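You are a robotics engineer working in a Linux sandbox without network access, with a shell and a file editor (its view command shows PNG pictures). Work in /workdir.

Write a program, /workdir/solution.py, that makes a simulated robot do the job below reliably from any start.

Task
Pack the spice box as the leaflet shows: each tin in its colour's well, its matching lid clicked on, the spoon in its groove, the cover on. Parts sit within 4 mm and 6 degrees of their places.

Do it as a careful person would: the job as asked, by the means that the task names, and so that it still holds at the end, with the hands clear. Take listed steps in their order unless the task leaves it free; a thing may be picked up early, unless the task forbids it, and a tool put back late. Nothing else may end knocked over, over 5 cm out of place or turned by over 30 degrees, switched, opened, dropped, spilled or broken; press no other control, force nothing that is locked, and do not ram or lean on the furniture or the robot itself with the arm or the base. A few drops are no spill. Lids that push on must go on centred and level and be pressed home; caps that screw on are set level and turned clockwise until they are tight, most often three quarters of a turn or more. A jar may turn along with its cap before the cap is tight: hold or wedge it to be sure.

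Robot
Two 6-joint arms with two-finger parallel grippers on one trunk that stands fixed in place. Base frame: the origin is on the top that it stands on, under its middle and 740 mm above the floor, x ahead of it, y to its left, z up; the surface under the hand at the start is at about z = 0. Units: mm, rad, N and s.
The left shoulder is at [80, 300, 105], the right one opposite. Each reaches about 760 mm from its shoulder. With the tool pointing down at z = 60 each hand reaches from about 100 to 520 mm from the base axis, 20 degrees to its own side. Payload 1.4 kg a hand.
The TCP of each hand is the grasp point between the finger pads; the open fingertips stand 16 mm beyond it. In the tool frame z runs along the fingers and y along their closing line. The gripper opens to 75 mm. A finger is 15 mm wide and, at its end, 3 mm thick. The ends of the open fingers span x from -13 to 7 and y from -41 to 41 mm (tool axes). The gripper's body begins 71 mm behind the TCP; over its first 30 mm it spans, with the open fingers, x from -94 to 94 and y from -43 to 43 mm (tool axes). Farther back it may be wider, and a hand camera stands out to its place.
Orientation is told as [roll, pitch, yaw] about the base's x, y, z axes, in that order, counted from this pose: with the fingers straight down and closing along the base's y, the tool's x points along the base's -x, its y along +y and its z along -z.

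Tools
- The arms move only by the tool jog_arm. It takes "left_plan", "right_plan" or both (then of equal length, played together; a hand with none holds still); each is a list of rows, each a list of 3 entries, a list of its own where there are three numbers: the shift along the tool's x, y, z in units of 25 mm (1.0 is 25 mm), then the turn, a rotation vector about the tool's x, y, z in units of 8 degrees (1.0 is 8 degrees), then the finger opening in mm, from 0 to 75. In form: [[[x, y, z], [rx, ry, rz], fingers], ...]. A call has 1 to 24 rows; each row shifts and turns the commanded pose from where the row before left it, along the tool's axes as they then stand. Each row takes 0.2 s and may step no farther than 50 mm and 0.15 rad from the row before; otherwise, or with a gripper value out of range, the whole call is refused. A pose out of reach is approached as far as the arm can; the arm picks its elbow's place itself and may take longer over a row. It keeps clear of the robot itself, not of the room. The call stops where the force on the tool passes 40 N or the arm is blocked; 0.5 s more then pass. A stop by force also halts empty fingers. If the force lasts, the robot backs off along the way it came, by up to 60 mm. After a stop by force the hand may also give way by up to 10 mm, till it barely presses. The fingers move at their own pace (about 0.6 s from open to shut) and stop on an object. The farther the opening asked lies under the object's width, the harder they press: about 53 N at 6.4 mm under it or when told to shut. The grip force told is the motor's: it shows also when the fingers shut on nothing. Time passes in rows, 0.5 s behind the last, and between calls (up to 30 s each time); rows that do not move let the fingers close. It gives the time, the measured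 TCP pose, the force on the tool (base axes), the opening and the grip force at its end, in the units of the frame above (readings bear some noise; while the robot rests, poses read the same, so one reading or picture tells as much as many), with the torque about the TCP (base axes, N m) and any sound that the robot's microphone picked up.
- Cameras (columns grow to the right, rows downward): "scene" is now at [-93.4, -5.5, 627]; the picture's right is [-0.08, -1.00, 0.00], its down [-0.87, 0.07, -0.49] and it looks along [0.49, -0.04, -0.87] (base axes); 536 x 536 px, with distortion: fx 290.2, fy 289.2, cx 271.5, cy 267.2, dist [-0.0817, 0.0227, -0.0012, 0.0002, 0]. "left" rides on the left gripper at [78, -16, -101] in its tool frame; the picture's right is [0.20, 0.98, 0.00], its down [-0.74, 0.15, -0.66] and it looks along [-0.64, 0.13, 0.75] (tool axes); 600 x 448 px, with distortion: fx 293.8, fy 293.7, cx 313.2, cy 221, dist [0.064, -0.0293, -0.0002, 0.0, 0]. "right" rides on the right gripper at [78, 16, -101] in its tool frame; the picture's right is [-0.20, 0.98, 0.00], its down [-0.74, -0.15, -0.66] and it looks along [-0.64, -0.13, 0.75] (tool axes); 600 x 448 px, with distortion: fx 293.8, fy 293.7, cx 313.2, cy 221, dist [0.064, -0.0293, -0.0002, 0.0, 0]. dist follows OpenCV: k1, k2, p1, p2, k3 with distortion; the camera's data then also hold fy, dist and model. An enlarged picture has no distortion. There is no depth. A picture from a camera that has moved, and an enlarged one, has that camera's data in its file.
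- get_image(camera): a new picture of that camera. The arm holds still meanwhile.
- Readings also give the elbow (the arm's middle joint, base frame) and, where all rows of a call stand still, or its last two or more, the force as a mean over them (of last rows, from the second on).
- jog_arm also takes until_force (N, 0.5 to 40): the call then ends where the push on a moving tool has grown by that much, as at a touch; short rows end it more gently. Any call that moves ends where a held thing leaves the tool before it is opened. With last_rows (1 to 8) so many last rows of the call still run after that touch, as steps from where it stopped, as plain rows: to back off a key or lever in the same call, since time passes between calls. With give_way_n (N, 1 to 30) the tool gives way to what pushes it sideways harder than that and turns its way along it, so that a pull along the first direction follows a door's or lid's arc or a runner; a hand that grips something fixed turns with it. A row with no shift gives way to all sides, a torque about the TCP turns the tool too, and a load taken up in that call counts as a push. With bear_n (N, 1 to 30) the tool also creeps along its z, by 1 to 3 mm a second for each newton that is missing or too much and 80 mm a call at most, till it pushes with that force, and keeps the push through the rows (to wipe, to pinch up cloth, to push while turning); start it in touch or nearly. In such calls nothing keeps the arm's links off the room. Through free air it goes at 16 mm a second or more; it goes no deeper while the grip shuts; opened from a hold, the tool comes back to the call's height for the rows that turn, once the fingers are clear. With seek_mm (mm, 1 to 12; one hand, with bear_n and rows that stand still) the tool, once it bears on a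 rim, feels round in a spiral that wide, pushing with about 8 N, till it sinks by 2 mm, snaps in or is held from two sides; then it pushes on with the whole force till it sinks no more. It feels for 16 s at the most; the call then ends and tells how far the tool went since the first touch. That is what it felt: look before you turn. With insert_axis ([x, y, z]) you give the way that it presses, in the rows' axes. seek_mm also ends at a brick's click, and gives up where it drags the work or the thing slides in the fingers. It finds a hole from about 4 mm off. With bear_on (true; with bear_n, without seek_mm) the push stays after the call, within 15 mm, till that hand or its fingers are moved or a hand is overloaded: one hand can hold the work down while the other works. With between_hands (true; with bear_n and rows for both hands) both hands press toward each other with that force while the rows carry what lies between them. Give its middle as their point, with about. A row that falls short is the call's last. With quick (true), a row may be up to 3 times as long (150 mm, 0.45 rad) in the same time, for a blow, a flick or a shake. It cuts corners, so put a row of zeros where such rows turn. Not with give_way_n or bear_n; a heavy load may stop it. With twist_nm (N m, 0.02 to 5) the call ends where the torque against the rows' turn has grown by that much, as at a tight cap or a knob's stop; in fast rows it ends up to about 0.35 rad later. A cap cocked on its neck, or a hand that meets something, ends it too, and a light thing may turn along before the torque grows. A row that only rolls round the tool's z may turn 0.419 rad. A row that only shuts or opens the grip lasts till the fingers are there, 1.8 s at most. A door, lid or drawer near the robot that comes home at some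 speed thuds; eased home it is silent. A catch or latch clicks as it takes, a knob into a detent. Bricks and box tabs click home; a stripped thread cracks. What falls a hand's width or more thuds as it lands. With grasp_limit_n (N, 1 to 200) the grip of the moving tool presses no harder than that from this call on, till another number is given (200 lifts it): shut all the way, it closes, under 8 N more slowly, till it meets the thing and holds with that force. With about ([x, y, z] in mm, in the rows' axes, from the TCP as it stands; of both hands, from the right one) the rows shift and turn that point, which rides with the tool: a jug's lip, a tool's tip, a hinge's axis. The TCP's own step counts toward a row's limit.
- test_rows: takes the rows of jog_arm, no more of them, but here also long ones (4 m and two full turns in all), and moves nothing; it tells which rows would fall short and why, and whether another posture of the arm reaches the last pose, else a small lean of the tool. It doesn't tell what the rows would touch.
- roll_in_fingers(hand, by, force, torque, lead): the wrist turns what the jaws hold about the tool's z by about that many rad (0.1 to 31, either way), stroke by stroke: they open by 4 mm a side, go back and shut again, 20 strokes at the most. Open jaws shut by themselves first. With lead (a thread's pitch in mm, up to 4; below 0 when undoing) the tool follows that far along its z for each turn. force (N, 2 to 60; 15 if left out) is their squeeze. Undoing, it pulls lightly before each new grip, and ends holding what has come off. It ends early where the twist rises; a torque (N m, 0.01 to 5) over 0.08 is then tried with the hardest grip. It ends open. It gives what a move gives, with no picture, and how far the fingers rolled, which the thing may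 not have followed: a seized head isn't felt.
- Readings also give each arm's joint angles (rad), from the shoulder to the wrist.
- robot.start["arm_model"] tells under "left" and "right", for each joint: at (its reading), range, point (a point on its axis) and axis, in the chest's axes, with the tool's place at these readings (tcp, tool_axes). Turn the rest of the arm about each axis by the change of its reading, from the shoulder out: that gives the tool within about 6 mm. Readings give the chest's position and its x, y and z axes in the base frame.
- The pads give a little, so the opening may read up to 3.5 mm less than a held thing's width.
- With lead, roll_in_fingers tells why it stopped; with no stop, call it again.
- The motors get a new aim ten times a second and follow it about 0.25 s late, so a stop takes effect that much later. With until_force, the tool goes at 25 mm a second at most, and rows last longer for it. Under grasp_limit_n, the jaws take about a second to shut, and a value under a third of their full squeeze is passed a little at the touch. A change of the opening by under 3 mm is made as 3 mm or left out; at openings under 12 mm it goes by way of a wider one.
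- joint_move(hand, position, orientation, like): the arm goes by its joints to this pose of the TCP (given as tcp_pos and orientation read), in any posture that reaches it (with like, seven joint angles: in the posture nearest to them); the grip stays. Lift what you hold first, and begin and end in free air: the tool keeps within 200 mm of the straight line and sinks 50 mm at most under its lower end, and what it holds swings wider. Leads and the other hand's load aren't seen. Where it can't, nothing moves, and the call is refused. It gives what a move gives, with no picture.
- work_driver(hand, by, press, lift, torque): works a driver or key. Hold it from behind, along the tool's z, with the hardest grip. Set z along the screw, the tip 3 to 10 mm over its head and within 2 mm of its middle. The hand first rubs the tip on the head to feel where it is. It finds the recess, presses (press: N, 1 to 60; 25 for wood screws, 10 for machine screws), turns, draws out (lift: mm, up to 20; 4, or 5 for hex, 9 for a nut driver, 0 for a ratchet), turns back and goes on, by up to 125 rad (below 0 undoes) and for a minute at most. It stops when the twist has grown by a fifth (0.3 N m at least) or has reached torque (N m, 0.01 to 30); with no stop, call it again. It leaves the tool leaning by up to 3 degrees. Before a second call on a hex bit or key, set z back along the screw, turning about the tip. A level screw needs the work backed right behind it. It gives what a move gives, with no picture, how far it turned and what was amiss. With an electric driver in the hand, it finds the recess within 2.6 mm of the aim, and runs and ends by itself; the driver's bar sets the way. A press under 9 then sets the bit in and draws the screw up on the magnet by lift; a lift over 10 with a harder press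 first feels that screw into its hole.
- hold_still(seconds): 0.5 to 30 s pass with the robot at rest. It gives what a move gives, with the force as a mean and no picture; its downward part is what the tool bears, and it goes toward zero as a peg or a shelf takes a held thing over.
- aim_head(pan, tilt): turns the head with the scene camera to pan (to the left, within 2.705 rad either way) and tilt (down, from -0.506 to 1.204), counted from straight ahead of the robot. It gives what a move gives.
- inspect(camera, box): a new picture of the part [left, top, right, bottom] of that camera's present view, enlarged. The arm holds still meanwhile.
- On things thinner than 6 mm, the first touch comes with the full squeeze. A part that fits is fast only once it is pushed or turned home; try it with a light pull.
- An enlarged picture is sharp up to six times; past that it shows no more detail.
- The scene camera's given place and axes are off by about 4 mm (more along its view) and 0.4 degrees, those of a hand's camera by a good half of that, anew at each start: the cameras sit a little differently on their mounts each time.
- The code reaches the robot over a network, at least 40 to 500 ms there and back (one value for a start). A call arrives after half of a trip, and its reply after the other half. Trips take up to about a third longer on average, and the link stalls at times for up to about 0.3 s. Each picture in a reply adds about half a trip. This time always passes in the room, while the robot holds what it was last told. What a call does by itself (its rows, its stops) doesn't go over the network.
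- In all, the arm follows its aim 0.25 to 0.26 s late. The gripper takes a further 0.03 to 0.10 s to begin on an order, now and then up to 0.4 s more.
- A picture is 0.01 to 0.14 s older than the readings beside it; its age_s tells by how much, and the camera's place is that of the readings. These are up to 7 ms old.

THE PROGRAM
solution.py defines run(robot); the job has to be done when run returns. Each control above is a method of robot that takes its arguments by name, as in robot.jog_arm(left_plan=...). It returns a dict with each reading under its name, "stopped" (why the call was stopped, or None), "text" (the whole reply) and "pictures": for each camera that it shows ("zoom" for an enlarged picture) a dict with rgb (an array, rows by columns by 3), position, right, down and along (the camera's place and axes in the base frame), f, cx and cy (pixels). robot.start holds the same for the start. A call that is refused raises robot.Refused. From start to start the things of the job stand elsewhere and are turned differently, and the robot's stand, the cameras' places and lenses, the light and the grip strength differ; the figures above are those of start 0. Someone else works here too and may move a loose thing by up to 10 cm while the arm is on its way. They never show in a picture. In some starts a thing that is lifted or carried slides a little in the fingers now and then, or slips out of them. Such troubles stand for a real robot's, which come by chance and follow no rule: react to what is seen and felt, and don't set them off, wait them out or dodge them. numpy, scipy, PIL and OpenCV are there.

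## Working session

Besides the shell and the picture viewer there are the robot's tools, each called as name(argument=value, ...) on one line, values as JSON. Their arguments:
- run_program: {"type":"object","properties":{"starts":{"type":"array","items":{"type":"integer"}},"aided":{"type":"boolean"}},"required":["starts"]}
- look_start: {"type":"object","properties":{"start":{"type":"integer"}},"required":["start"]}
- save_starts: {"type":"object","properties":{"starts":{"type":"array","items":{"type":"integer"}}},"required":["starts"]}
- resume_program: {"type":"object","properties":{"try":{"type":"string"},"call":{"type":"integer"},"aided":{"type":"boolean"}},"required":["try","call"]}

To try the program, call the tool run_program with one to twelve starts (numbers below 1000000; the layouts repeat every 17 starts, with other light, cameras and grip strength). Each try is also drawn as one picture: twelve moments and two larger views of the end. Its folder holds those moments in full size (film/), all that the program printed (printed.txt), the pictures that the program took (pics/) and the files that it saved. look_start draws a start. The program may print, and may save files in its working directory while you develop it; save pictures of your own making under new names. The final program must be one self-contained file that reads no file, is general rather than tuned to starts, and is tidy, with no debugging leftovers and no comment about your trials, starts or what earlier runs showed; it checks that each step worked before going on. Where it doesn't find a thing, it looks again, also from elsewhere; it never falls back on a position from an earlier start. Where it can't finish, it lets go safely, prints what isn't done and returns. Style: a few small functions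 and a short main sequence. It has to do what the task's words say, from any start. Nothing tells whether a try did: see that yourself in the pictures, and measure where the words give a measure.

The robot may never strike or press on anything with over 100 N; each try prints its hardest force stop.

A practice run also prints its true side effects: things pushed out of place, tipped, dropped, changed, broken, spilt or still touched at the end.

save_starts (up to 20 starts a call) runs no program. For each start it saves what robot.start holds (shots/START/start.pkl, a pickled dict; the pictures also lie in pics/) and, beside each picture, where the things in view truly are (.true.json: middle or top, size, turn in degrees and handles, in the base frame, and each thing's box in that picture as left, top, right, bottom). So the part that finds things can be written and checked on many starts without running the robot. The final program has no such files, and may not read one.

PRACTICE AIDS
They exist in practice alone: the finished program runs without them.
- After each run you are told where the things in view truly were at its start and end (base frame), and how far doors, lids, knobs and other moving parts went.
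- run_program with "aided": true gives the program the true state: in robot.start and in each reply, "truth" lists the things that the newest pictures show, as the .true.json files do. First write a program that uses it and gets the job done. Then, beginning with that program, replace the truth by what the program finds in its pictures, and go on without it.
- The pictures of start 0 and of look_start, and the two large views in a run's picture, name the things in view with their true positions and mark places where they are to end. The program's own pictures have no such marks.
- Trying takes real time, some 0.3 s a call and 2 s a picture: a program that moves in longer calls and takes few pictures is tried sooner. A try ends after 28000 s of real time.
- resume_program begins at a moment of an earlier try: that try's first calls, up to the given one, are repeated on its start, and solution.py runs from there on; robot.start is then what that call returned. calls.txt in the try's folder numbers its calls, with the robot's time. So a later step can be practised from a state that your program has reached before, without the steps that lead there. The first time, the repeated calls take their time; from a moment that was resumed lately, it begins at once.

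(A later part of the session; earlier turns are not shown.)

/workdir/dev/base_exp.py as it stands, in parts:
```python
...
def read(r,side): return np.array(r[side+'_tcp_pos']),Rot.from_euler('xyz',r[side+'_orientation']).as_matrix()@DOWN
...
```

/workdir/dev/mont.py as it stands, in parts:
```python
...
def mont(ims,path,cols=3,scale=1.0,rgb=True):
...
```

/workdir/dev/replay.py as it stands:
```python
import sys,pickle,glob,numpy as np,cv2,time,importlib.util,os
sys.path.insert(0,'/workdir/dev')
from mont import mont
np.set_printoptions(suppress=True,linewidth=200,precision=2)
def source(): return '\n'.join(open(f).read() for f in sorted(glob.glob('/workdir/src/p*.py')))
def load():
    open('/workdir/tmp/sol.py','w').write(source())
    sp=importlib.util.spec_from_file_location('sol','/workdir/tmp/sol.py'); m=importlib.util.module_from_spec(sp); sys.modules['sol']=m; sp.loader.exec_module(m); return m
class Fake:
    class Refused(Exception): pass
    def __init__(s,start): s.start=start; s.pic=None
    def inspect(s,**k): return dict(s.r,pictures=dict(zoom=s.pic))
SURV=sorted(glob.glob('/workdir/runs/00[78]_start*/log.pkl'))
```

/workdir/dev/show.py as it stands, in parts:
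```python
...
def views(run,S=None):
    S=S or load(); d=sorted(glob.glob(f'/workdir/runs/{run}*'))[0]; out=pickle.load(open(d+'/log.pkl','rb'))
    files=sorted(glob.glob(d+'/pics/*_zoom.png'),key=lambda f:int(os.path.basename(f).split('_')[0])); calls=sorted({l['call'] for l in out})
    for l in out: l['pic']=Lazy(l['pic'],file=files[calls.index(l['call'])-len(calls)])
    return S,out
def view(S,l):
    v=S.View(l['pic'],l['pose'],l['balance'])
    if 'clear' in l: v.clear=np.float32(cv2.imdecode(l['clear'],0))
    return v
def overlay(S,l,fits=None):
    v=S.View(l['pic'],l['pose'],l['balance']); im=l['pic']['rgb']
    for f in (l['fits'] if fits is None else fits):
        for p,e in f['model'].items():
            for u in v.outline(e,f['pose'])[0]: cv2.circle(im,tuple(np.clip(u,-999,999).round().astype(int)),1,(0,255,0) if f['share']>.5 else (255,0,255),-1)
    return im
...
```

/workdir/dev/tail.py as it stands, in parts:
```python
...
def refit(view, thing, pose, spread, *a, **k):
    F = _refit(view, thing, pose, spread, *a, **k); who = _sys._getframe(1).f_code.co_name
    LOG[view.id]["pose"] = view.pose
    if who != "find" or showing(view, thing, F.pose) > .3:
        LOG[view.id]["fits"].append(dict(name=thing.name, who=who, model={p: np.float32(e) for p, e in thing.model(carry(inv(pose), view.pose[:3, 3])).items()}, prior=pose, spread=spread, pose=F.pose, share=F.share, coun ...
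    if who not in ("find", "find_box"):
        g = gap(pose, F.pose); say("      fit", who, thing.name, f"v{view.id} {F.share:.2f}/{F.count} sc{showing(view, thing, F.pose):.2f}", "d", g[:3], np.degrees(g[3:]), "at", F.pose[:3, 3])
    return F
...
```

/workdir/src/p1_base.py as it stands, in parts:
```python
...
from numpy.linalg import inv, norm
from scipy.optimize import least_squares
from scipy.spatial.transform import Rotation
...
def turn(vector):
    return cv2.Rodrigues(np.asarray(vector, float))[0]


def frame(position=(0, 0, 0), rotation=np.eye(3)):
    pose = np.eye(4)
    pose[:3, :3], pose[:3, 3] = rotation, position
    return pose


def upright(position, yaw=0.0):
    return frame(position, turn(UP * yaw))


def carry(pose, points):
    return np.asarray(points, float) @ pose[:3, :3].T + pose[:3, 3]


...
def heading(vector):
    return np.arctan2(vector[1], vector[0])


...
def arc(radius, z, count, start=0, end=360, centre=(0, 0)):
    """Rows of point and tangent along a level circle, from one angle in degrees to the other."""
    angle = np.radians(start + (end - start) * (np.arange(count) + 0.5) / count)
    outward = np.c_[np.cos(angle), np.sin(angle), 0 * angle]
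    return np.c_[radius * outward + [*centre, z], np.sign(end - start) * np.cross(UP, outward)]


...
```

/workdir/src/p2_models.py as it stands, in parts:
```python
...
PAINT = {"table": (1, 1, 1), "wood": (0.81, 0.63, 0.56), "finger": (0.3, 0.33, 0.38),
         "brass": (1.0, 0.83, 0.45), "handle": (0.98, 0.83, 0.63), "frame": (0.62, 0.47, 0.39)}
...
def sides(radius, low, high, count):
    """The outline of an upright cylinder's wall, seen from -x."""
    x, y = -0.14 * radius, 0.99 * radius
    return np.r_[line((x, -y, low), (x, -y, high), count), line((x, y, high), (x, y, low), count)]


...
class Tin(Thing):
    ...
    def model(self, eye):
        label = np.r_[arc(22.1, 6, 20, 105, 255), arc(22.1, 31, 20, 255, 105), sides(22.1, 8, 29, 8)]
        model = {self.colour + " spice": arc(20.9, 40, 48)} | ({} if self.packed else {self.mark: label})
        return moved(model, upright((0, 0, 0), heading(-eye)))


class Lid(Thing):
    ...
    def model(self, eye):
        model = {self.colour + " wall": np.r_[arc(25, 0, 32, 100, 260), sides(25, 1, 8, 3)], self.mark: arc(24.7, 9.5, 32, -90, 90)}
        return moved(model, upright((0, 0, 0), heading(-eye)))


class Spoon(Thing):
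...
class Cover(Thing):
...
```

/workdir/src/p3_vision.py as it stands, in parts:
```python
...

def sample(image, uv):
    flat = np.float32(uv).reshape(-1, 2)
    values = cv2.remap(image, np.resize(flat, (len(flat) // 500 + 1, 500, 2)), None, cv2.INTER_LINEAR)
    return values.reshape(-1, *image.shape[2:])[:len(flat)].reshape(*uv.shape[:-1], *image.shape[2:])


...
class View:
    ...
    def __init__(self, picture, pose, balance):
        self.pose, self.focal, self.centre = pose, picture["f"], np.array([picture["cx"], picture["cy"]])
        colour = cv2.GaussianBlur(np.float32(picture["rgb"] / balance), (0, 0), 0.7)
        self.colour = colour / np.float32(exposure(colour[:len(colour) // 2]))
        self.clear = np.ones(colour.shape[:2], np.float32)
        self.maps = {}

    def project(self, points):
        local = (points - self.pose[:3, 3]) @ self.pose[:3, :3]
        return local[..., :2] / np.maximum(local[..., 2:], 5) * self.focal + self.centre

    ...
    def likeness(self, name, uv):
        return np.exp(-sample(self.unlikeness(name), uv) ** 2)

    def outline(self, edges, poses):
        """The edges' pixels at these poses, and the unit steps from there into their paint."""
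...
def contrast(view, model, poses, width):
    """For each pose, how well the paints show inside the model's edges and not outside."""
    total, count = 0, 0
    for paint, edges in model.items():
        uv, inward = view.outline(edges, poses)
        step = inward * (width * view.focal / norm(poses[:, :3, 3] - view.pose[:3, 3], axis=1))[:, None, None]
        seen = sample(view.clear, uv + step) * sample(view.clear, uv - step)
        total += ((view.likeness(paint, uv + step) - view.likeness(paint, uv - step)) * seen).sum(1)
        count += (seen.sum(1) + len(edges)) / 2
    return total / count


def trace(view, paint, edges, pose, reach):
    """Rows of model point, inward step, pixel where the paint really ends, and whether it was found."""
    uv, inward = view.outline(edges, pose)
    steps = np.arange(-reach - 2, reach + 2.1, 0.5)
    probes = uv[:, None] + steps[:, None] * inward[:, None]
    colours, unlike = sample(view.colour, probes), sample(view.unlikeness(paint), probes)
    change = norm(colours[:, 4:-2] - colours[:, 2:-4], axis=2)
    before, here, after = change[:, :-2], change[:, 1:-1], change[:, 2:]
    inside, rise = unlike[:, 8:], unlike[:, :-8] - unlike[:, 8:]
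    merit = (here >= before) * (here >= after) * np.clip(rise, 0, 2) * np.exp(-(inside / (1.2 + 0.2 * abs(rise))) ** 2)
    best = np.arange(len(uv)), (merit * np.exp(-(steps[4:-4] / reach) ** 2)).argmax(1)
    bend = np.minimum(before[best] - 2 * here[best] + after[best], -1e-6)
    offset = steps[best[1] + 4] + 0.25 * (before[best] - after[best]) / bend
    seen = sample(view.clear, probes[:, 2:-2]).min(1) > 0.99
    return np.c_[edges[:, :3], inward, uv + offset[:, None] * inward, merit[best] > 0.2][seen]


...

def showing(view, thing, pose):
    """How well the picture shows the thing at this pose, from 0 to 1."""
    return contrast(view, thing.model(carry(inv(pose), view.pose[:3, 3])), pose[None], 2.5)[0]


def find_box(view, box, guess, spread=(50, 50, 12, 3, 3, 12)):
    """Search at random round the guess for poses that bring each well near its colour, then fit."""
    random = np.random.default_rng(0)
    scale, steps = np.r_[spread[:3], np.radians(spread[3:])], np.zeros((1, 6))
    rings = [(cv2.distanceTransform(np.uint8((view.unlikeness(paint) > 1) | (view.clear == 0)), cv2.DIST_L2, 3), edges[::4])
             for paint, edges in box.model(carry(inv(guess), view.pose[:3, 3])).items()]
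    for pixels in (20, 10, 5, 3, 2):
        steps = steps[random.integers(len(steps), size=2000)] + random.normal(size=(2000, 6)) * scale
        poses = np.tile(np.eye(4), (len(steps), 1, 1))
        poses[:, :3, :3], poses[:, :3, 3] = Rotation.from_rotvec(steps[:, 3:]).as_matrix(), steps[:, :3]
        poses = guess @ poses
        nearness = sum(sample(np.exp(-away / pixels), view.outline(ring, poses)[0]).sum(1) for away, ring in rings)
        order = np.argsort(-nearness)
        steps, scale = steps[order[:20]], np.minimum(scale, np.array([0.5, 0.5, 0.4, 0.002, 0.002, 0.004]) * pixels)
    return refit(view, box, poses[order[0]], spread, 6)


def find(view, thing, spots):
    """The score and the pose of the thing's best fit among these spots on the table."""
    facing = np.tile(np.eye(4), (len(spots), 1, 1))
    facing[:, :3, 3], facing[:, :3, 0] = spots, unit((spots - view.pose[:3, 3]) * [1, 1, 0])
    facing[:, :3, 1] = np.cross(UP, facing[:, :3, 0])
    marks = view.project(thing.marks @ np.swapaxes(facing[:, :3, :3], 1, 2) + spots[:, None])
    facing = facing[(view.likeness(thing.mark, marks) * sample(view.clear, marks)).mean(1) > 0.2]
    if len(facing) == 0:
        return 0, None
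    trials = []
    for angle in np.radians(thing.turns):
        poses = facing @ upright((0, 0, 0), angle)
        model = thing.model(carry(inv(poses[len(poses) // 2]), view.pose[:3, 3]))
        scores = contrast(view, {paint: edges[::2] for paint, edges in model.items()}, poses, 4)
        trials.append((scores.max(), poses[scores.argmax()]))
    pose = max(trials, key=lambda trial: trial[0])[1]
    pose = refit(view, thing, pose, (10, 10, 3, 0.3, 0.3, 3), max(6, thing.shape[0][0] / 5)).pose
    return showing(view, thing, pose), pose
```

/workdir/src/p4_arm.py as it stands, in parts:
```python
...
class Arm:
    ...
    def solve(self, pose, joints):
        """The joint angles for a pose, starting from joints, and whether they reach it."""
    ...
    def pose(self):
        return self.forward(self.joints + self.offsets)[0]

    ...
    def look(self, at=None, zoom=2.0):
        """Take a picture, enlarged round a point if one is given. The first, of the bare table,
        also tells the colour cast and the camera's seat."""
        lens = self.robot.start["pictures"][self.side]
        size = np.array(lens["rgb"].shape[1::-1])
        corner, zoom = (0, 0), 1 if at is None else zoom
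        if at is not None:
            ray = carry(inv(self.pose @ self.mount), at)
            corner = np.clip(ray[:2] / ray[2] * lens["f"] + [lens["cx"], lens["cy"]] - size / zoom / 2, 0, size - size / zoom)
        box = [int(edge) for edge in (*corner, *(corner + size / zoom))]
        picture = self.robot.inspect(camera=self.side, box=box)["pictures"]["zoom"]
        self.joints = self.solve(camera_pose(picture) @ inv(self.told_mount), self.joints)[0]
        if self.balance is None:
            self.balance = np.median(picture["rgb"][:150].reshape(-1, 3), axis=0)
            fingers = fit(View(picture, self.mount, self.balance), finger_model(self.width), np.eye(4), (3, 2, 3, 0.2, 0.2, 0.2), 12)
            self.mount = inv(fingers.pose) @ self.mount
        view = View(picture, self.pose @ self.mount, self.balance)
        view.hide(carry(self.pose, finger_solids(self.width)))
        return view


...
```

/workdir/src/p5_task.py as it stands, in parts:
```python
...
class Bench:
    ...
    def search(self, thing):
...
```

View /workdir/tmp/a.png

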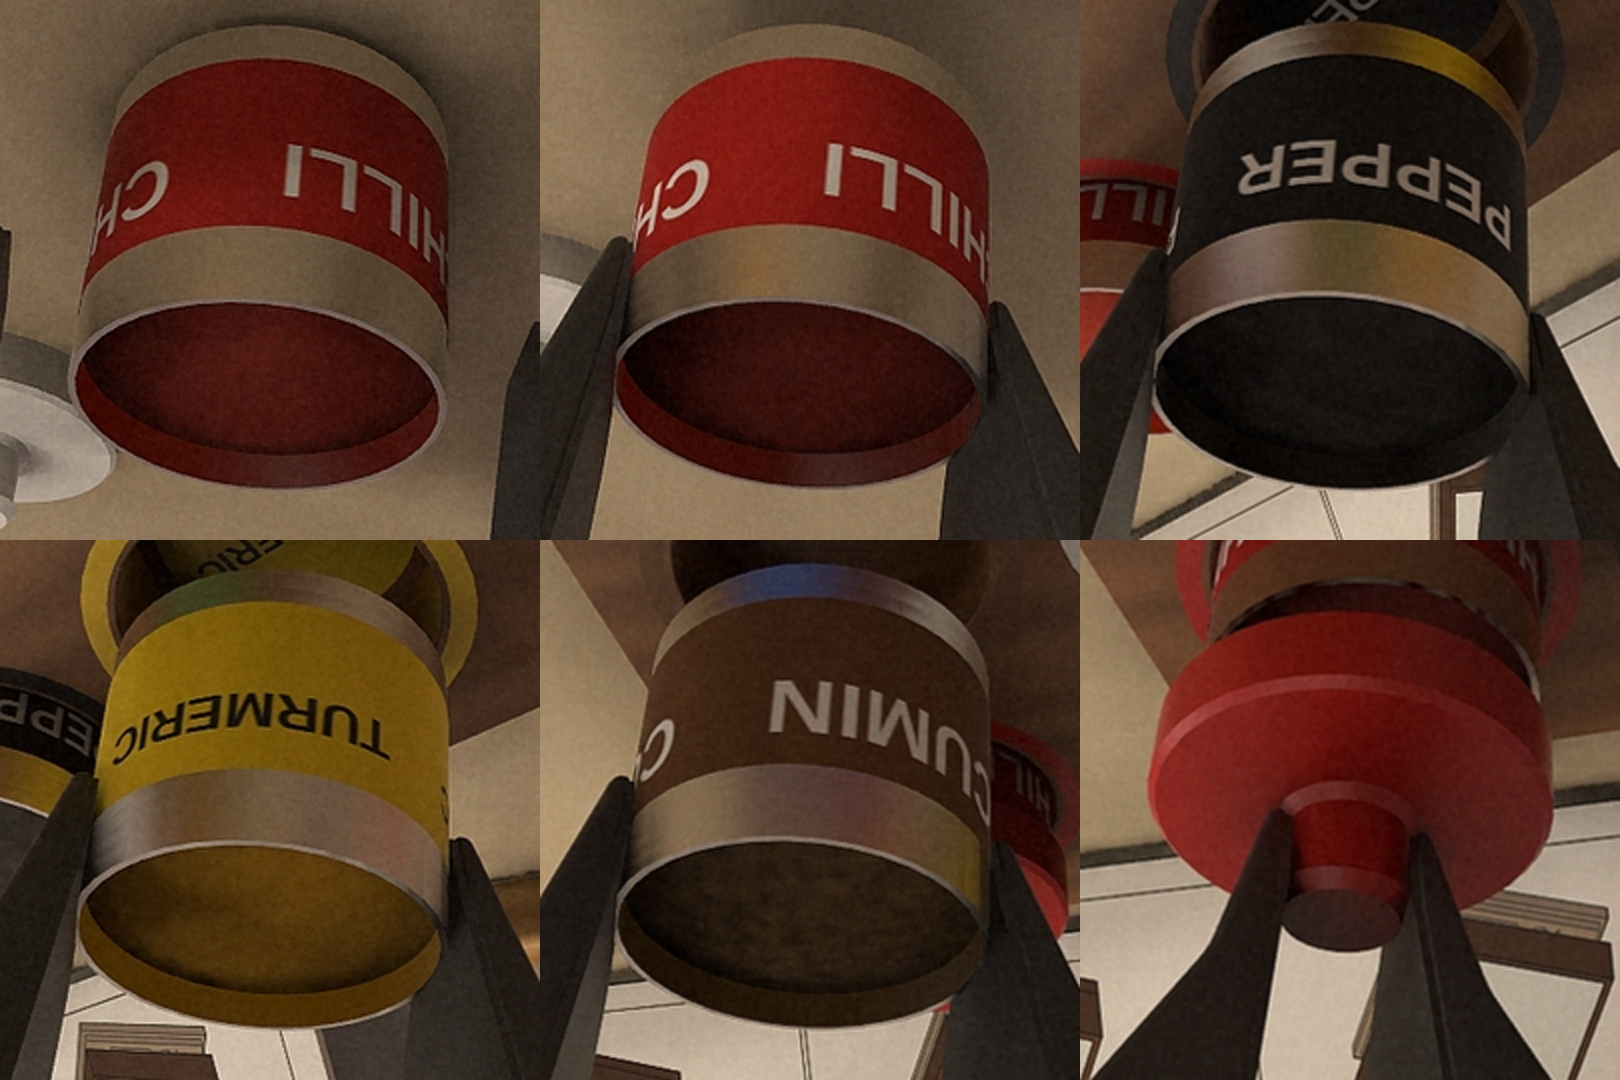

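```bash
cd /workdir && python - <<'E'
s=open('src/p3_vision.py').read()
s=s.replace('''        self.clear = np.ones(colour.shape[:2], np.float32)
''','''        self.tone = np.log(self.colour + 0.15) @ TONES
        self.clear = np.ones(colour.shape[:2], np.float32)
''')
s=s.replace('''def sample(image, uv):''','''TONES = np.float32([[0.33, 1.5, -0.75], [0.33, -1.5, -0.75], [0.33, 0, 1.5]])  # to brightness and two hues


def sample(image, uv):''')
s=s.replace('''    for paint, edges in model.items():
        uv, inward = view.outline(edges, poses)
        step =''','''    for paint in PAINT.keys() & model:
        edges = model[paint]
        uv, inward = view.outline(edges, poses)
        step =''')
a=s.index('def trace('); b=s.index('def showing')
s=s[:a]+'''def trace(view, paint, uv, inward, steps):
    """How much each step inward from each pixel looks like an edge of this paint, and whether it is unhidden."""
    across, along = inward[:, None], inward[:, None, ::-1] * [2, -2]
    probes = uv[:, None] + steps[:, None] * across
    change = sum(sample(view.tone, probes + k * along + across) - sample(view.tone, probes + k * along - across) for k in (-1, 0, 1))
    power = (change ** 2).sum(2)
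    merit = (power >= maximum_filter1d(power, 7)) * power / (power + 0.06)
    if paint in PAINT:
        merit *= 0.6 + 0.4 * (view.likeness(paint, probes + 3 * across) - view.likeness(paint, probes - 3 * across))
    else:
        merit *= 0.6
    seen = minimum_filter1d(sample(view.clear, probes), 7) > 0.99
    return np.stack([merit * seen, seen])


Fit = namedtuple("Fit", "pose share count")


def fit(view, model, pose, spread):
    """Move a model onto its edges. spread holds the likely errors of pose, in mm and degrees about
    its own axes. Tells the share of the unhidden edge points that agree, and their count."""
    scale, state, random = np.r_[spread[:3], np.radians(spread[3:])], np.zeros(6), np.random.default_rng(0)
    edges, paints = np.vstack(list(model.values())), np.repeat(list(model), [len(part) for part in model.values()])

    def placed(state):
        return pose @ frame(state[:3] * scale[:3], turn(state[3:] * scale[3:]))

    for pixels in (12, 4, 1.5):
        uv, inward = view.outline(edges, placed(state))
        slopes = np.transpose([((view.outline(edges, placed(state + step))[0] - uv) * inward).sum(1) for step in np.eye(6) / 100]) * 100
        steps = np.arange(-3 * pixels - 3, 3 * pixels + 3.1, 0.5)
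        merit, seen = np.concatenate([trace(view, paint, uv[paints == paint], inward[paints == paint], steps) for paint in model], axis=1)
        shown = seen[:, len(steps) // 2] > 0
        if shown.sum() < 6:
            return Fit(pose, 0, 0)
        merit, slopes, shifts = merit[shown], slopes[shown], np.zeros((1, 6))
        for width in (pixels, pixels / 2, pixels / 4):
            blur = max(width / 4, 0.8)
            nearness = np.max([np.roll(merit, k, 1) * np.exp(-(k / blur) ** 2 / 8) for k in range(-int(5 * blur), int(5 * blur) + 1)], axis=0)
            spreading = np.linalg.cholesky(inv(slopes.T @ slopes / len(slopes) / width ** 2 * 2 + np.eye(6) / 2))
            shifts = np.r_[shifts, shifts[random.integers(len(shifts), size=1500)] + random.normal(size=(1500, 6)) @ spreading.T]
            columns = np.clip(np.rint((shifts @ slopes.T - steps[0]) * 2).astype(int), 0, len(steps) - 1)
            scores = nearness[np.arange(len(slopes)), columns].sum(1) - 0.5 * ((state + shifts) ** 2).sum(1)
            shifts = shifts[np.argsort(-scores)[:30]]
        state = state + shifts[0]
    shift = shifts[0]
    state = state - shift
    for _ in range(6):
        pull = merit * np.exp(-(steps - (slopes @ shift)[:, None]) ** 2 / 2)
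        weighted = slopes.T / (pull.sum(1) + 0.2) * 2
        shift = np.linalg.solve(weighted * pull.sum(1) @ slopes + np.eye(6), weighted @ (pull @ steps) - state)
    count = int((pull.max(1) > 0.15).sum())
    return Fit(placed(state + shift), count / len(pull), count)


def refit(view, thing, pose, spread):
    return fit(view, thing.model(carry(inv(pose), view.pose[:3, 3])), pose, spread)


'''+s[b:]
s=s.replace("return refit(view, box, poses[order[0]], spread, 6)","return refit(view, box, poses[order[0]], (6, 6, 6, 2, 2, 2))")
s=s.replace("(10, 10, 3, 0.3, 0.3, 3), max(6, thing.shape[0][0] / 5)).pose","(5, 5, 3, 0.3, 0.3, 3)).pose")
s=s.replace("             for paint, edges in box.model(carry(inv(guess), view.pose[:3, 3])).items()]","             for paint, edges in box.model(carry(inv(guess), view.pose[:3, 3])).items() if paint in PAINT]")
open('src/p3_vision.py','w').write(s)
s=open('src/p1_base.py').read()
s=s.replace("from scipy.optimize","from scipy.ndimage import maximum_filter1d, minimum_filter1d\nfrom scipy.optimize")
open('src/p1_base.py','w').write(s)
s=open('src/p4_arm.py').read()
s=s.replace("(3, 2, 3, 0.2, 0.2, 0.2), 12)","(3, 2, 3, 0.2, 0.2, 0.2))")
open('src/p4_arm.py','w').write(s)
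s=open('src/p5_task.py').read()
import re
s=re.sub(r"(refit\(.*\)), 10\)",r"\1)",s)
open('src/p5_task.py','w').write(s)
s=open('src/p2_models.py').read()
s=s.replace('''        model = {self.colour + " spice": arc(20.9, 40, 48)} | ({} if self.packed else {self.mark: label})
''','''        model = {self.colour + " spice": arc(21.1, 40, 48), self.name: arc(21.1, 35, 12, -60, 60)}
        if not self.packed:
            model |= {self.mark: label, self.name + " foot": arc(22, 0.8, 16, 115, 245)}
''')
s=s.replace('''        model = {self.colour + " wall": np.r_[arc(25, 0, 32, 100, 260), sides(25, 1, 8, 3)], self.mark: arc(24.7, 9.5, 32, -90, 90)}
''','''        model = {self.colour + " wall": np.r_[arc(25, 0, 32, 100, 260), sides(25, 1, 8, 3)], self.mark: arc(24.7, 9.5, 32, -90, 90),
                 self.name: np.r_[arc(25, 9, 20, 110, 250), arc(7, 24, 12)]}
''')
open('src/p2_models.py','w').write(s)
E
grep -n "refit(" src/p5_task.py
cat > tmp/refit.py <<'E'
# refit.py RUN name-regex [who]: redo the logged fits with the present code
import sys,re; sys.path.insert(0,'dev')
from show import *
S,L=views(sys.argv[1]); ims=[]
def make(n): return S.Tin(n.split()[0]) if n.endswith('tin') else S.Lid(n.split()[0]) if n.endswith('lid') else S.Spoon() if n=='spoon' else S.Cover()
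for i,l in enumerate(L):
    for f in l['fits']:
        if f['name']=='box' or not re.search(sys.argv[2],f['name']) or l.get('who') in('survey','search'): continue
        th=make(f['name']); th.packed=f['who']=='confirm'; v=view(S,l); v.clear=np.float32(cv2.imdecode(f['clear'],0)); t0=time.time()
        p=S.upright(f['prior'][:3,3],S.heading(f['prior'][:3,0])) if 'sp' not in th.name else f['prior']
        F=S.refit(v,th,p,f['spread'] if f['who']!='find' else (5,5,3,.3,.3,3)); H=np.linalg.inv(l['hand'])@F.pose
        print(i,th.name,f['who'][:7],f'{F.share:.2f}/{F.count}',F.pose[:3,3],np.degrees(F.pose[:2,2]),'old',f['pose'][:3,3],'hold',H[:3,3],f'{time.time()-t0:.2f}s')
        im=overlay(S,l,[dict(model=th.model(S.carry(S.inv(p),v.pose[:3,3])),pose=F.pose,share=1)]); u=v.project(F.pose[:3,3]+[0,0,15]); im=cv2.getRectSubPix(im,(300,300),tuple(map(float,u))); cv2.putText(im,str(i),(4,20),0,.6,(255,255,255)); ims.append(im)
mont(ims[:24],'tmp/a.png',6,1)
E
python tmp/refit.py 014_start11 "white tin"
```

```text
155:        found = refit(view, self.box, self.box.pose, (3, 3, 2, 0.2, 0.2, 0.5))
170:        found = refit(view, arm.load, pose, (3, 2, 3, 3, 5, 3))
187:            found = refit(arm.look(position(thing.pose)), thing, thing.pose, (3, 3, 3, 0.3, 0.3, 2))
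252:        found = refit(view, thing, thing.pose, (2, 2, 3, 3, 3, 3))
87 white tin find 0.80/76 [ 387.07 -403.25   -4.42] [ 0.42 -0.58] old [ 387.17 -403.66   -5.78] hold [28.59 -4.46 80.66] 0.05s
88 white tin pick 0.61/81 [ 387.42 -403.67   -3.69] [ 0.04 -0.31] old [ 387.26 -403.78   -3.69] hold [16.98  0.43 58.93] 0.06s
89 white tin pick 0.64/85 [ 387.66 -403.67   -3.94] [0.35 0.03] old [ 387.61 -403.68   -3.95] hold [10.47  0.56 41.52] 0.06s
90 white tin look_at 0.84/92 [ 387.33 -402.76   17.85] [ 2.48 -2.34] old [ 387.2  -403.75   18.33] hold [ 9.46  0.8  40.85] 0.04s
91 white tin look_at 0.79/87 [199.17 -39.08  34.64] [ 1.24 -0.13] old [198.9  -39.91  35.05] hold [ 9.16  0.79 41.16] 0.05s
92 white tin find 0.94/124 [198.38 -32.52  -2.47] [0.41 0.87] old [202.21 -36.87 -11.74] hold [34.24  1.99 78.3 ] 0.05s
93 white tin pick 0.93/123 [200.21 -31.43  -1.87] [0.58 0.88] old [204.24 -38.82 -12.92] hold [19.9  -1.24 49.37] 0.06s
94 white tin find 0.94/124 [198.87 -32.22  -1.64] [0.47 0.7 ] old [203.34 -37.97 -12.13] hold [30.89 -1.09 72.97] 0.05s
95 white tin pick 0.88/116 [200.22 -31.32  -2.54] [0.53 0.9 ] old [202.82 -36.51 -10.05] hold [20.6  -0.7  48.39] 0.05s
96 white tin pick 0.86/113 [199.93 -31.55  -2.48] [0.48 0.98] old [203.85 -39.26 -11.98] hold [12.66 -0.24 32.62] 0.05s
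97 white tin find 0.90/119 [200.35 -31.58  -1.92] [0.6 0.8] old [204.74 -37.36 -12.82] hold [28.97 -0.44 75.3 ] 0.05s
98 white tin pick 0.90/119 [200.15 -31.11  -2.58] [0.71 0.85] old [206.32 -40.4  -16.4 ] hold [18.63 -2.02 46.66] 0.05s
99 white tin pick 0.89/118 [200.27 -31.32  -2.54] [0.45 1.05] old [206.18 -40.82 -14.82] hold [16.51 -2.22 25.38] 0.05s
100 white tin look_at 0.68/71 [204.67 -35.36  12.06] [ 3.28 -3.99] old [207.34 -40.74   6.31] hold [12.85  1.12 34.16] 0.05s
101 white tin look_at 0.70/80 [392.55  96.57  48.36] [10.5  -1.47] old [396.01  95.52  46.2 ] hold [11.83  1.73 39.82] 0.05s
102 white tin look_at 0.70/80 [391.82  95.83  37.23] [8.33 0.12] old [396.31  97.32  36.55] hold [11.66  1.83 41.09] 0.05s
103 white tin look_at 0.68/75 [389.08  94.81  34.18] [4.71 4.28] old [395.56  95.79  30.82] hold [12.31  2.12 37.08] 0.04s
104 white tin look_at 0.70/77 [388.19  94.21  32.25] [6.37 5.95] old [394.9   94.99  28.54] hold [12.26  2.4  36.91] 0.05s
105 white tin look_at 0.60/67 [192.46 -40.97  40.85] [12.2  -0.62] old [197.25 -41.38  40.4 ] hold [11.58  1.97 41.53] 0.06s
106 white tin find 0.92/121 [190.08 -28.48  -1.8 ] [0.43 0.49] old [194.08 -33.2  -12.26] hold [40.   -5.99 76.27] 0.05s
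107 white tin pick 0.94/124 [190.27 -28.62  -1.25] [0.61 1.03] old [194.92 -34.95 -12.97] hold [20.15 -2.84 48.19] 0.05s
108 white tin pick 0.90/119 [190.28 -28.77  -2.19] [0.3  1.03] old [196.4  -37.95 -14.46] hold [15.84 -1.33 30.05] 0.05s
109 white tin pick 0.89/117 [191.84 -27.93  -2.19] [0.51 1.09] old [196.65 -37.62 -14.19] hold [17.2  -1.99 26.54] 0.05s
110 white tin find 0.93/123 [190.56 -28.31  -1.51] [0.25 0.81] old [197.01 -33.95 -13.72] hold [31.92  0.68 68.34] 0.05s
111 white tin pick 0.89/117 [192.31 -27.47  -2.43] [0.47 0.83] old [198.34 -34.76 -14.63] hold [23.04  0.66 48.36] 0.05s
```

View /workdir/tmp/a.png

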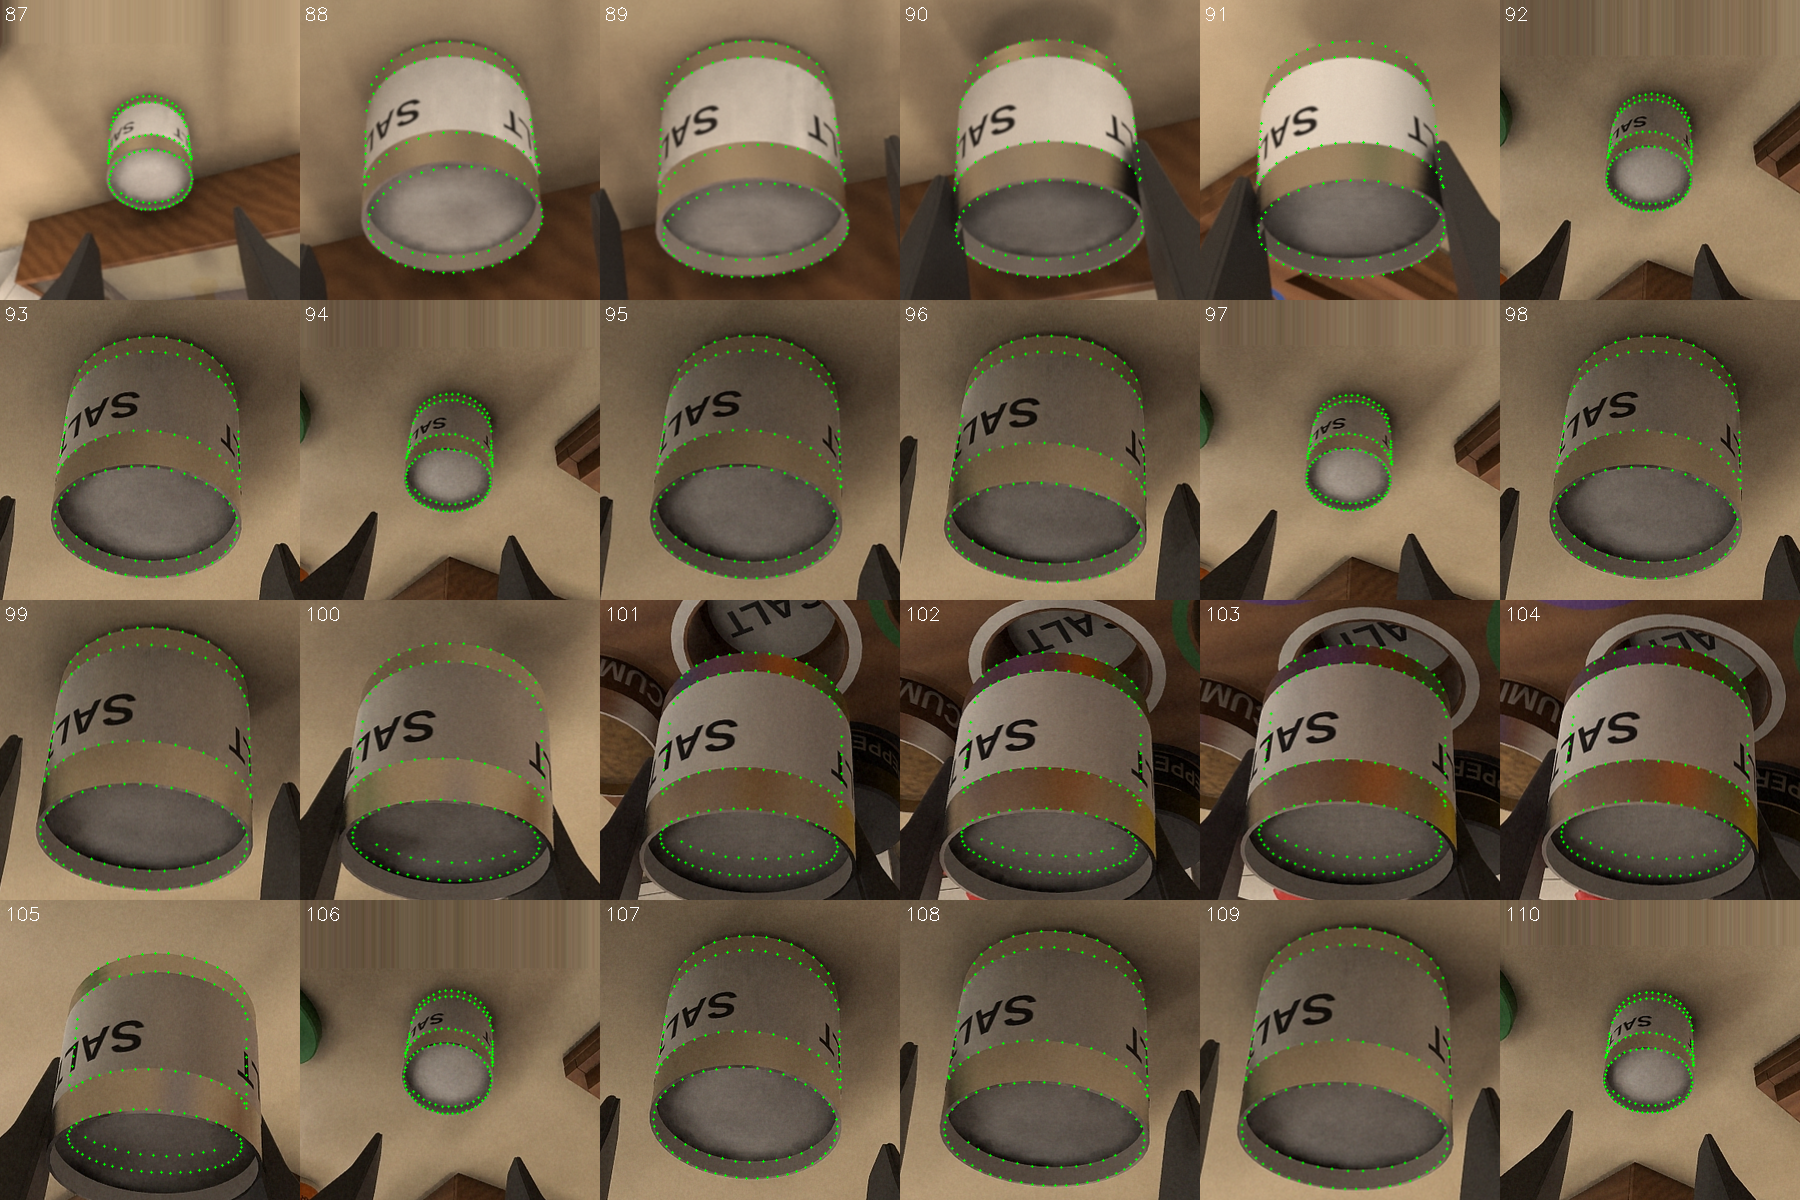

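```bash
cd /workdir && cat > tmp/dims.py <<'E'
import sys,re; sys.path.insert(0,'dev')
from show import *
from scipy.optimize import least_squares
S=load(); arc,sides=S.arc,S.sides
def tin(p,c):
    z0,z1,rr,zs,zf,rf,rl=p
    return {c+' spice':arc(rr,40,48),'a':arc(rr,zs,12,-60,60),c+' wall':np.r_[arc(rl,z0,20,105,255),arc(rl,z1,20,255,105),sides(22.1,8,29,8)],'b':arc(22,zf,16,115,245)}
def lid(p,c):
    z0,rf,zf,zc,rk,zk=p
    return {c+' wall':np.r_[arc(25,z0,32,100,260),sides(25,1,8,3)],c:arc(rf,zf,32,-90,90),'a':arc(25,zc,20,110,250),'b':arc(rk,24,12)}
kind=sys.argv[1]; fn,p=(tin,[6,31,21.1,35,.8,22,22.1]) if kind=='tin' else (lid,[0,24.7,9.5,9,7,24]); p=np.array(p,float); p0=p.copy()
V=[]
for run in sys.argv[2:]:
    L=views(run,S)[1]
    for i,l in enumerate(L):
        for f in l['fits']:
            if f['name'].endswith(kind) and f['who'] in('pick','look_at_load') and not(f['name']=='white tin' and run=='014_start11'):
                v=view(S,l); v.clear=np.float32(cv2.imdecode(f['clear'],0)); P=f['pose']; P=P@S.upright((0,0,0),S.heading(-S.carry(np.linalg.inv(P),v.pose[:3,3])))
                V.append([v,f['name'].split()[0],P,f['who'],l])
V=V[::max(1,len(V)//36)]
for it in range(3):
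    T=[]
    for x in V:
        v,c,P=x[:3]; m=fn(p,c); F=S.fit(v,m,P,(3,3,3,3,3,.01)); x[2]=F.pose; st=np.arange(-5,5.1,.5); tg=[]
        for k,e in m.items():
            uv,n=v.outline(e,F.pose); me,seen=S.trace(v,k,uv,n,st); me=me*np.exp(-(st/3)**2); j=me.argmax(1); tg.append(np.c_[uv+st[j][:,None]*n,n,me.max(1)>.12])
        T.append(np.vstack(tg)); v.maps={}
    def res(x):
        o=[(x[:len(p)]-p0)/2]
        for k,(v,c,P,*_) in enumerate(V):
            s=x[len(p)+5*k:][:5]; e=np.vstack(list(fn(x[:len(p)],c).values())); uv=v.project(S.carry(P@S.frame(s[:3],S.turn([*s[3:]/100,0])),e[:,:3])); t=T[k]
            o+=[((uv-t[:,:2])*t[:,2:4]).sum(1)*t[:,4],s/5]
        return np.concatenate(o)
    r=least_squares(res,np.r_[p,np.zeros(5*len(V))],loss='cauchy',f_scale=.7,max_nfev=6); p=r.x[:len(p)]; print(p,np.std(r.fun))
for v,c,P,who,l in V: print(c,who[:4],P[:3,3],np.degrees(P[:2,2]),(np.linalg.inv(l['hand'])@P)[:3,3])
E
python tmp/dims.py tin 014_start11 014_start3 | head -40; python tmp/dims.py lid 014_start11
```

```text
[ 6.64 30.93 21.02 35.04  0.64 22.   22.3 ] 0.6010824009690475
[ 6.98 30.75 21.   35.16  1.35 22.   22.1 ] 0.5025745609525143
[ 7.03 30.75 20.96 35.16  1.46 22.   22.06] 0.4602314892116666
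red pick [426.15 354.25  -7.3 ] [0.9 0.1] [17.71  0.43 58.87]
red pick [426.13 353.56  -7.18] [0.98 0.05] [10.15 -0.4  40.34]
red look [424.54 354.57  15.46] [ 1.19 -0.12] [10.08  0.68 40.1 ]
red look [450.5   31.86  47.74] [ 1.64 -0.29] [10.09  0.65 40.16]
red look [450.28  34.62  34.34] [ 1.59 -0.95] [10.14  0.68 40.14]
red look [454.5   32.89  30.31] [ 0.57 -0.37] [10.12  0.64 40.14]
black pick [ 318.07 -403.97   -5.94] [ 1.42 -0.74] [18.54  0.5  58.44]
black pick [ 318.34 -403.04   -5.41] [ 1.46 -0.63] [11.07  0.11 40.11]
black look [ 316.43 -402.18   17.93] [ 1.85 -0.88] [10.77 -0.28 39.78]
black look [198.75 -41.48  37.08] [0.86 0.96] [10.75 -0.27 39.84]
black pick [194.32 -35.89  -1.91] [1.01 0.42] [18.38 -1.58 54.01]
black pick [194.22 -35.96  -1.45] [0.97 0.46] [11.14 -0.01 40.81]
black look [195.96 -36.44  25.02] [0.5  0.42] [11.4   0.21 40.55]
black look [455.64  93.01  50.33] [ 0.02 -0.36] [11.45  0.18 40.49]
black look [453.52  93.5   36.93] [ 0.88 -0.86] [11.49  0.14 40.52]
black look [453.52  93.94  27.74] [ 0.88 -0.71] [11.45  0.16 40.49]
yellow pick [349.13 261.72  -6.43] [0.86 0.16] [18.45 -2.29 59.42]
yellow pick [349.26 261.88  -5.89] [0.91 0.23] [10.65  0.79 40.96]
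yellow look [349.66 261.49  21.78] [ 0.72 -0.17] [ 8.75  0.47 40.4 ]
yellow look [452.37 154.43  49.2 ] [ 0.35 -0.49] [ 9.03  0.32 40.04]
yellow look [455.09 153.56  35.7 ] [ 0.66 -0.78] [ 9.03  0.28 40.11]
yellow look [453.77 152.25  27.48] [ 0.73 -0.33] [ 8.87  0.27 40.29]
yellow look [455.63 151.94  26.54] [ 0.41 -0.16] [ 8.85  0.23 40.31]
brown pick [335.27 376.64  -5.67] [0.96 0.16] [17.7  -0.03 58.87]
brown pick [335.15 375.8   -5.69] [1.  0.2] [10.48 -0.28 40.36]
brown look [335.6  376.77  20.13] [1.07 0.5 ] [10.16  0.43 39.8 ]
brown look [391.85  34.68  47.53] [ 1.04 -0.55] [10.22  0.53 39.8 ]
brown look [393.14  34.55  35.93] [ 1.32 -0.72] [10.22  0.49 39.8 ]
brown look [393.31  35.89  26.56] [ 1.05 -0.97] [10.25  0.48 39.82]
brown look [394.54  34.71  25.91] [ 0.44 -0.72] [10.2   0.49 39.84]
red pick [433.13 382.55  -7.1 ] [1.03 0.04] [17.63 -1.84 58.94]
red pick [433.54 380.41  -7.05] [ 1.06 -0.01] [10.15 -1.7  41.77]
red look [432.41 382.22  13.39] [1.85 0.08] [ 9.55  0.52 40.75]
red look [461.15  47.03  46.89] [ 1.89 -0.43] [ 9.6   0.51 40.73]
red look [457.22  48.64  31.6 ] [ 2.6  -1.12] [ 9.77  0.51 40.56]
red look [461.68  46.8   28.79] [ 1.17 -0.65] [ 9.71  0.5  40.61]
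red look [461.44  45.58  25.82] [ 1.1  -0.42] [ 9.67  0.51 40.66]
[-0.49 24.62  9.14  8.62  7.08 24.  ] 0.665052351248074
[-0.53 24.5   9.22  8.61  7.08 24.  ] 0.6315194855107891
[-0.53 24.48  9.24  8.61  7.08 24.  ] 0.6307730338057956
red pick [498.85 256.06  -9.87] [0.58 0.32] [13.45 -0.01 48.05]
red pick [498.87 255.06  -9.55] [0.57 0.23] [ 6.68  0.16 29.24]
red look [498.45 255.36  14.78] [1.05 0.24] [ 6.82  0.8  28.92]
red look [455.14  29.48  80.64] [ 0.14 -0.06] [ 6.72  0.78 29.1 ]
red look [455.92  32.72  59.46] [-0.04 -0.23] [ 6.87  0.82 28.95]
red look [456.17  32.34  50.55] [ 0.04 -0.05] [ 6.93  0.81 28.91]
red look [454.48  32.88  44.1 ] [ 0.59 -0.12] [ 6.8   0.84 29.01]
black pick [440.09 -67.17  -6.1 ] [0.59 0.81] [10.7   1.15 46.34]
black pick [441.67 -65.58  -7.03] [0.68 0.78] [ 5.6   2.11 29.84]
black look [439.47 -67.72  17.69] [0.74 0.52] [ 6.38  0.75 28.99]
black look [454.42  92.77  81.26] [-0.24  0.16] [ 6.37  0.75 29.01]
black look [454.73  93.41  55.94] [ 0.27 -0.49] [ 6.35  0.82 29.17]
black look [453.12  93.51  46.92] [ 1.21 -0.63] [ 6.44  0.75 28.92]
black look [454.93  92.71  45.77] [0.36 0.01] [ 6.4   0.77 28.95]
yellow pick [209.29 170.48  -5.03] [0.86 0.1 ] [10.97  0.31 45.11]
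yellow pick [209.59 170.2   -4.41] [0.85 0.28] [ 5.62  0.1  29.58]
yellow look [210.63 168.1   22.99] [0.23 0.52] [ 5.92  0.87 29.35]
yellow look [456.55 152.18  83.94] [-0.53  0.51] [ 5.88  0.78 29.3 ]
yellow look [456.41 153.14  56.44] [ 0.27 -0.48] [ 6.5   0.69 28.73]
yellow look [456.33 153.06  48.2 ] [ 0.79 -0.6 ] [ 6.71  0.69 28.54]
yellow look [458.91 153.16  47.28] [ 1.94 -0.24] [ 6.45  0.76 28.87]
```

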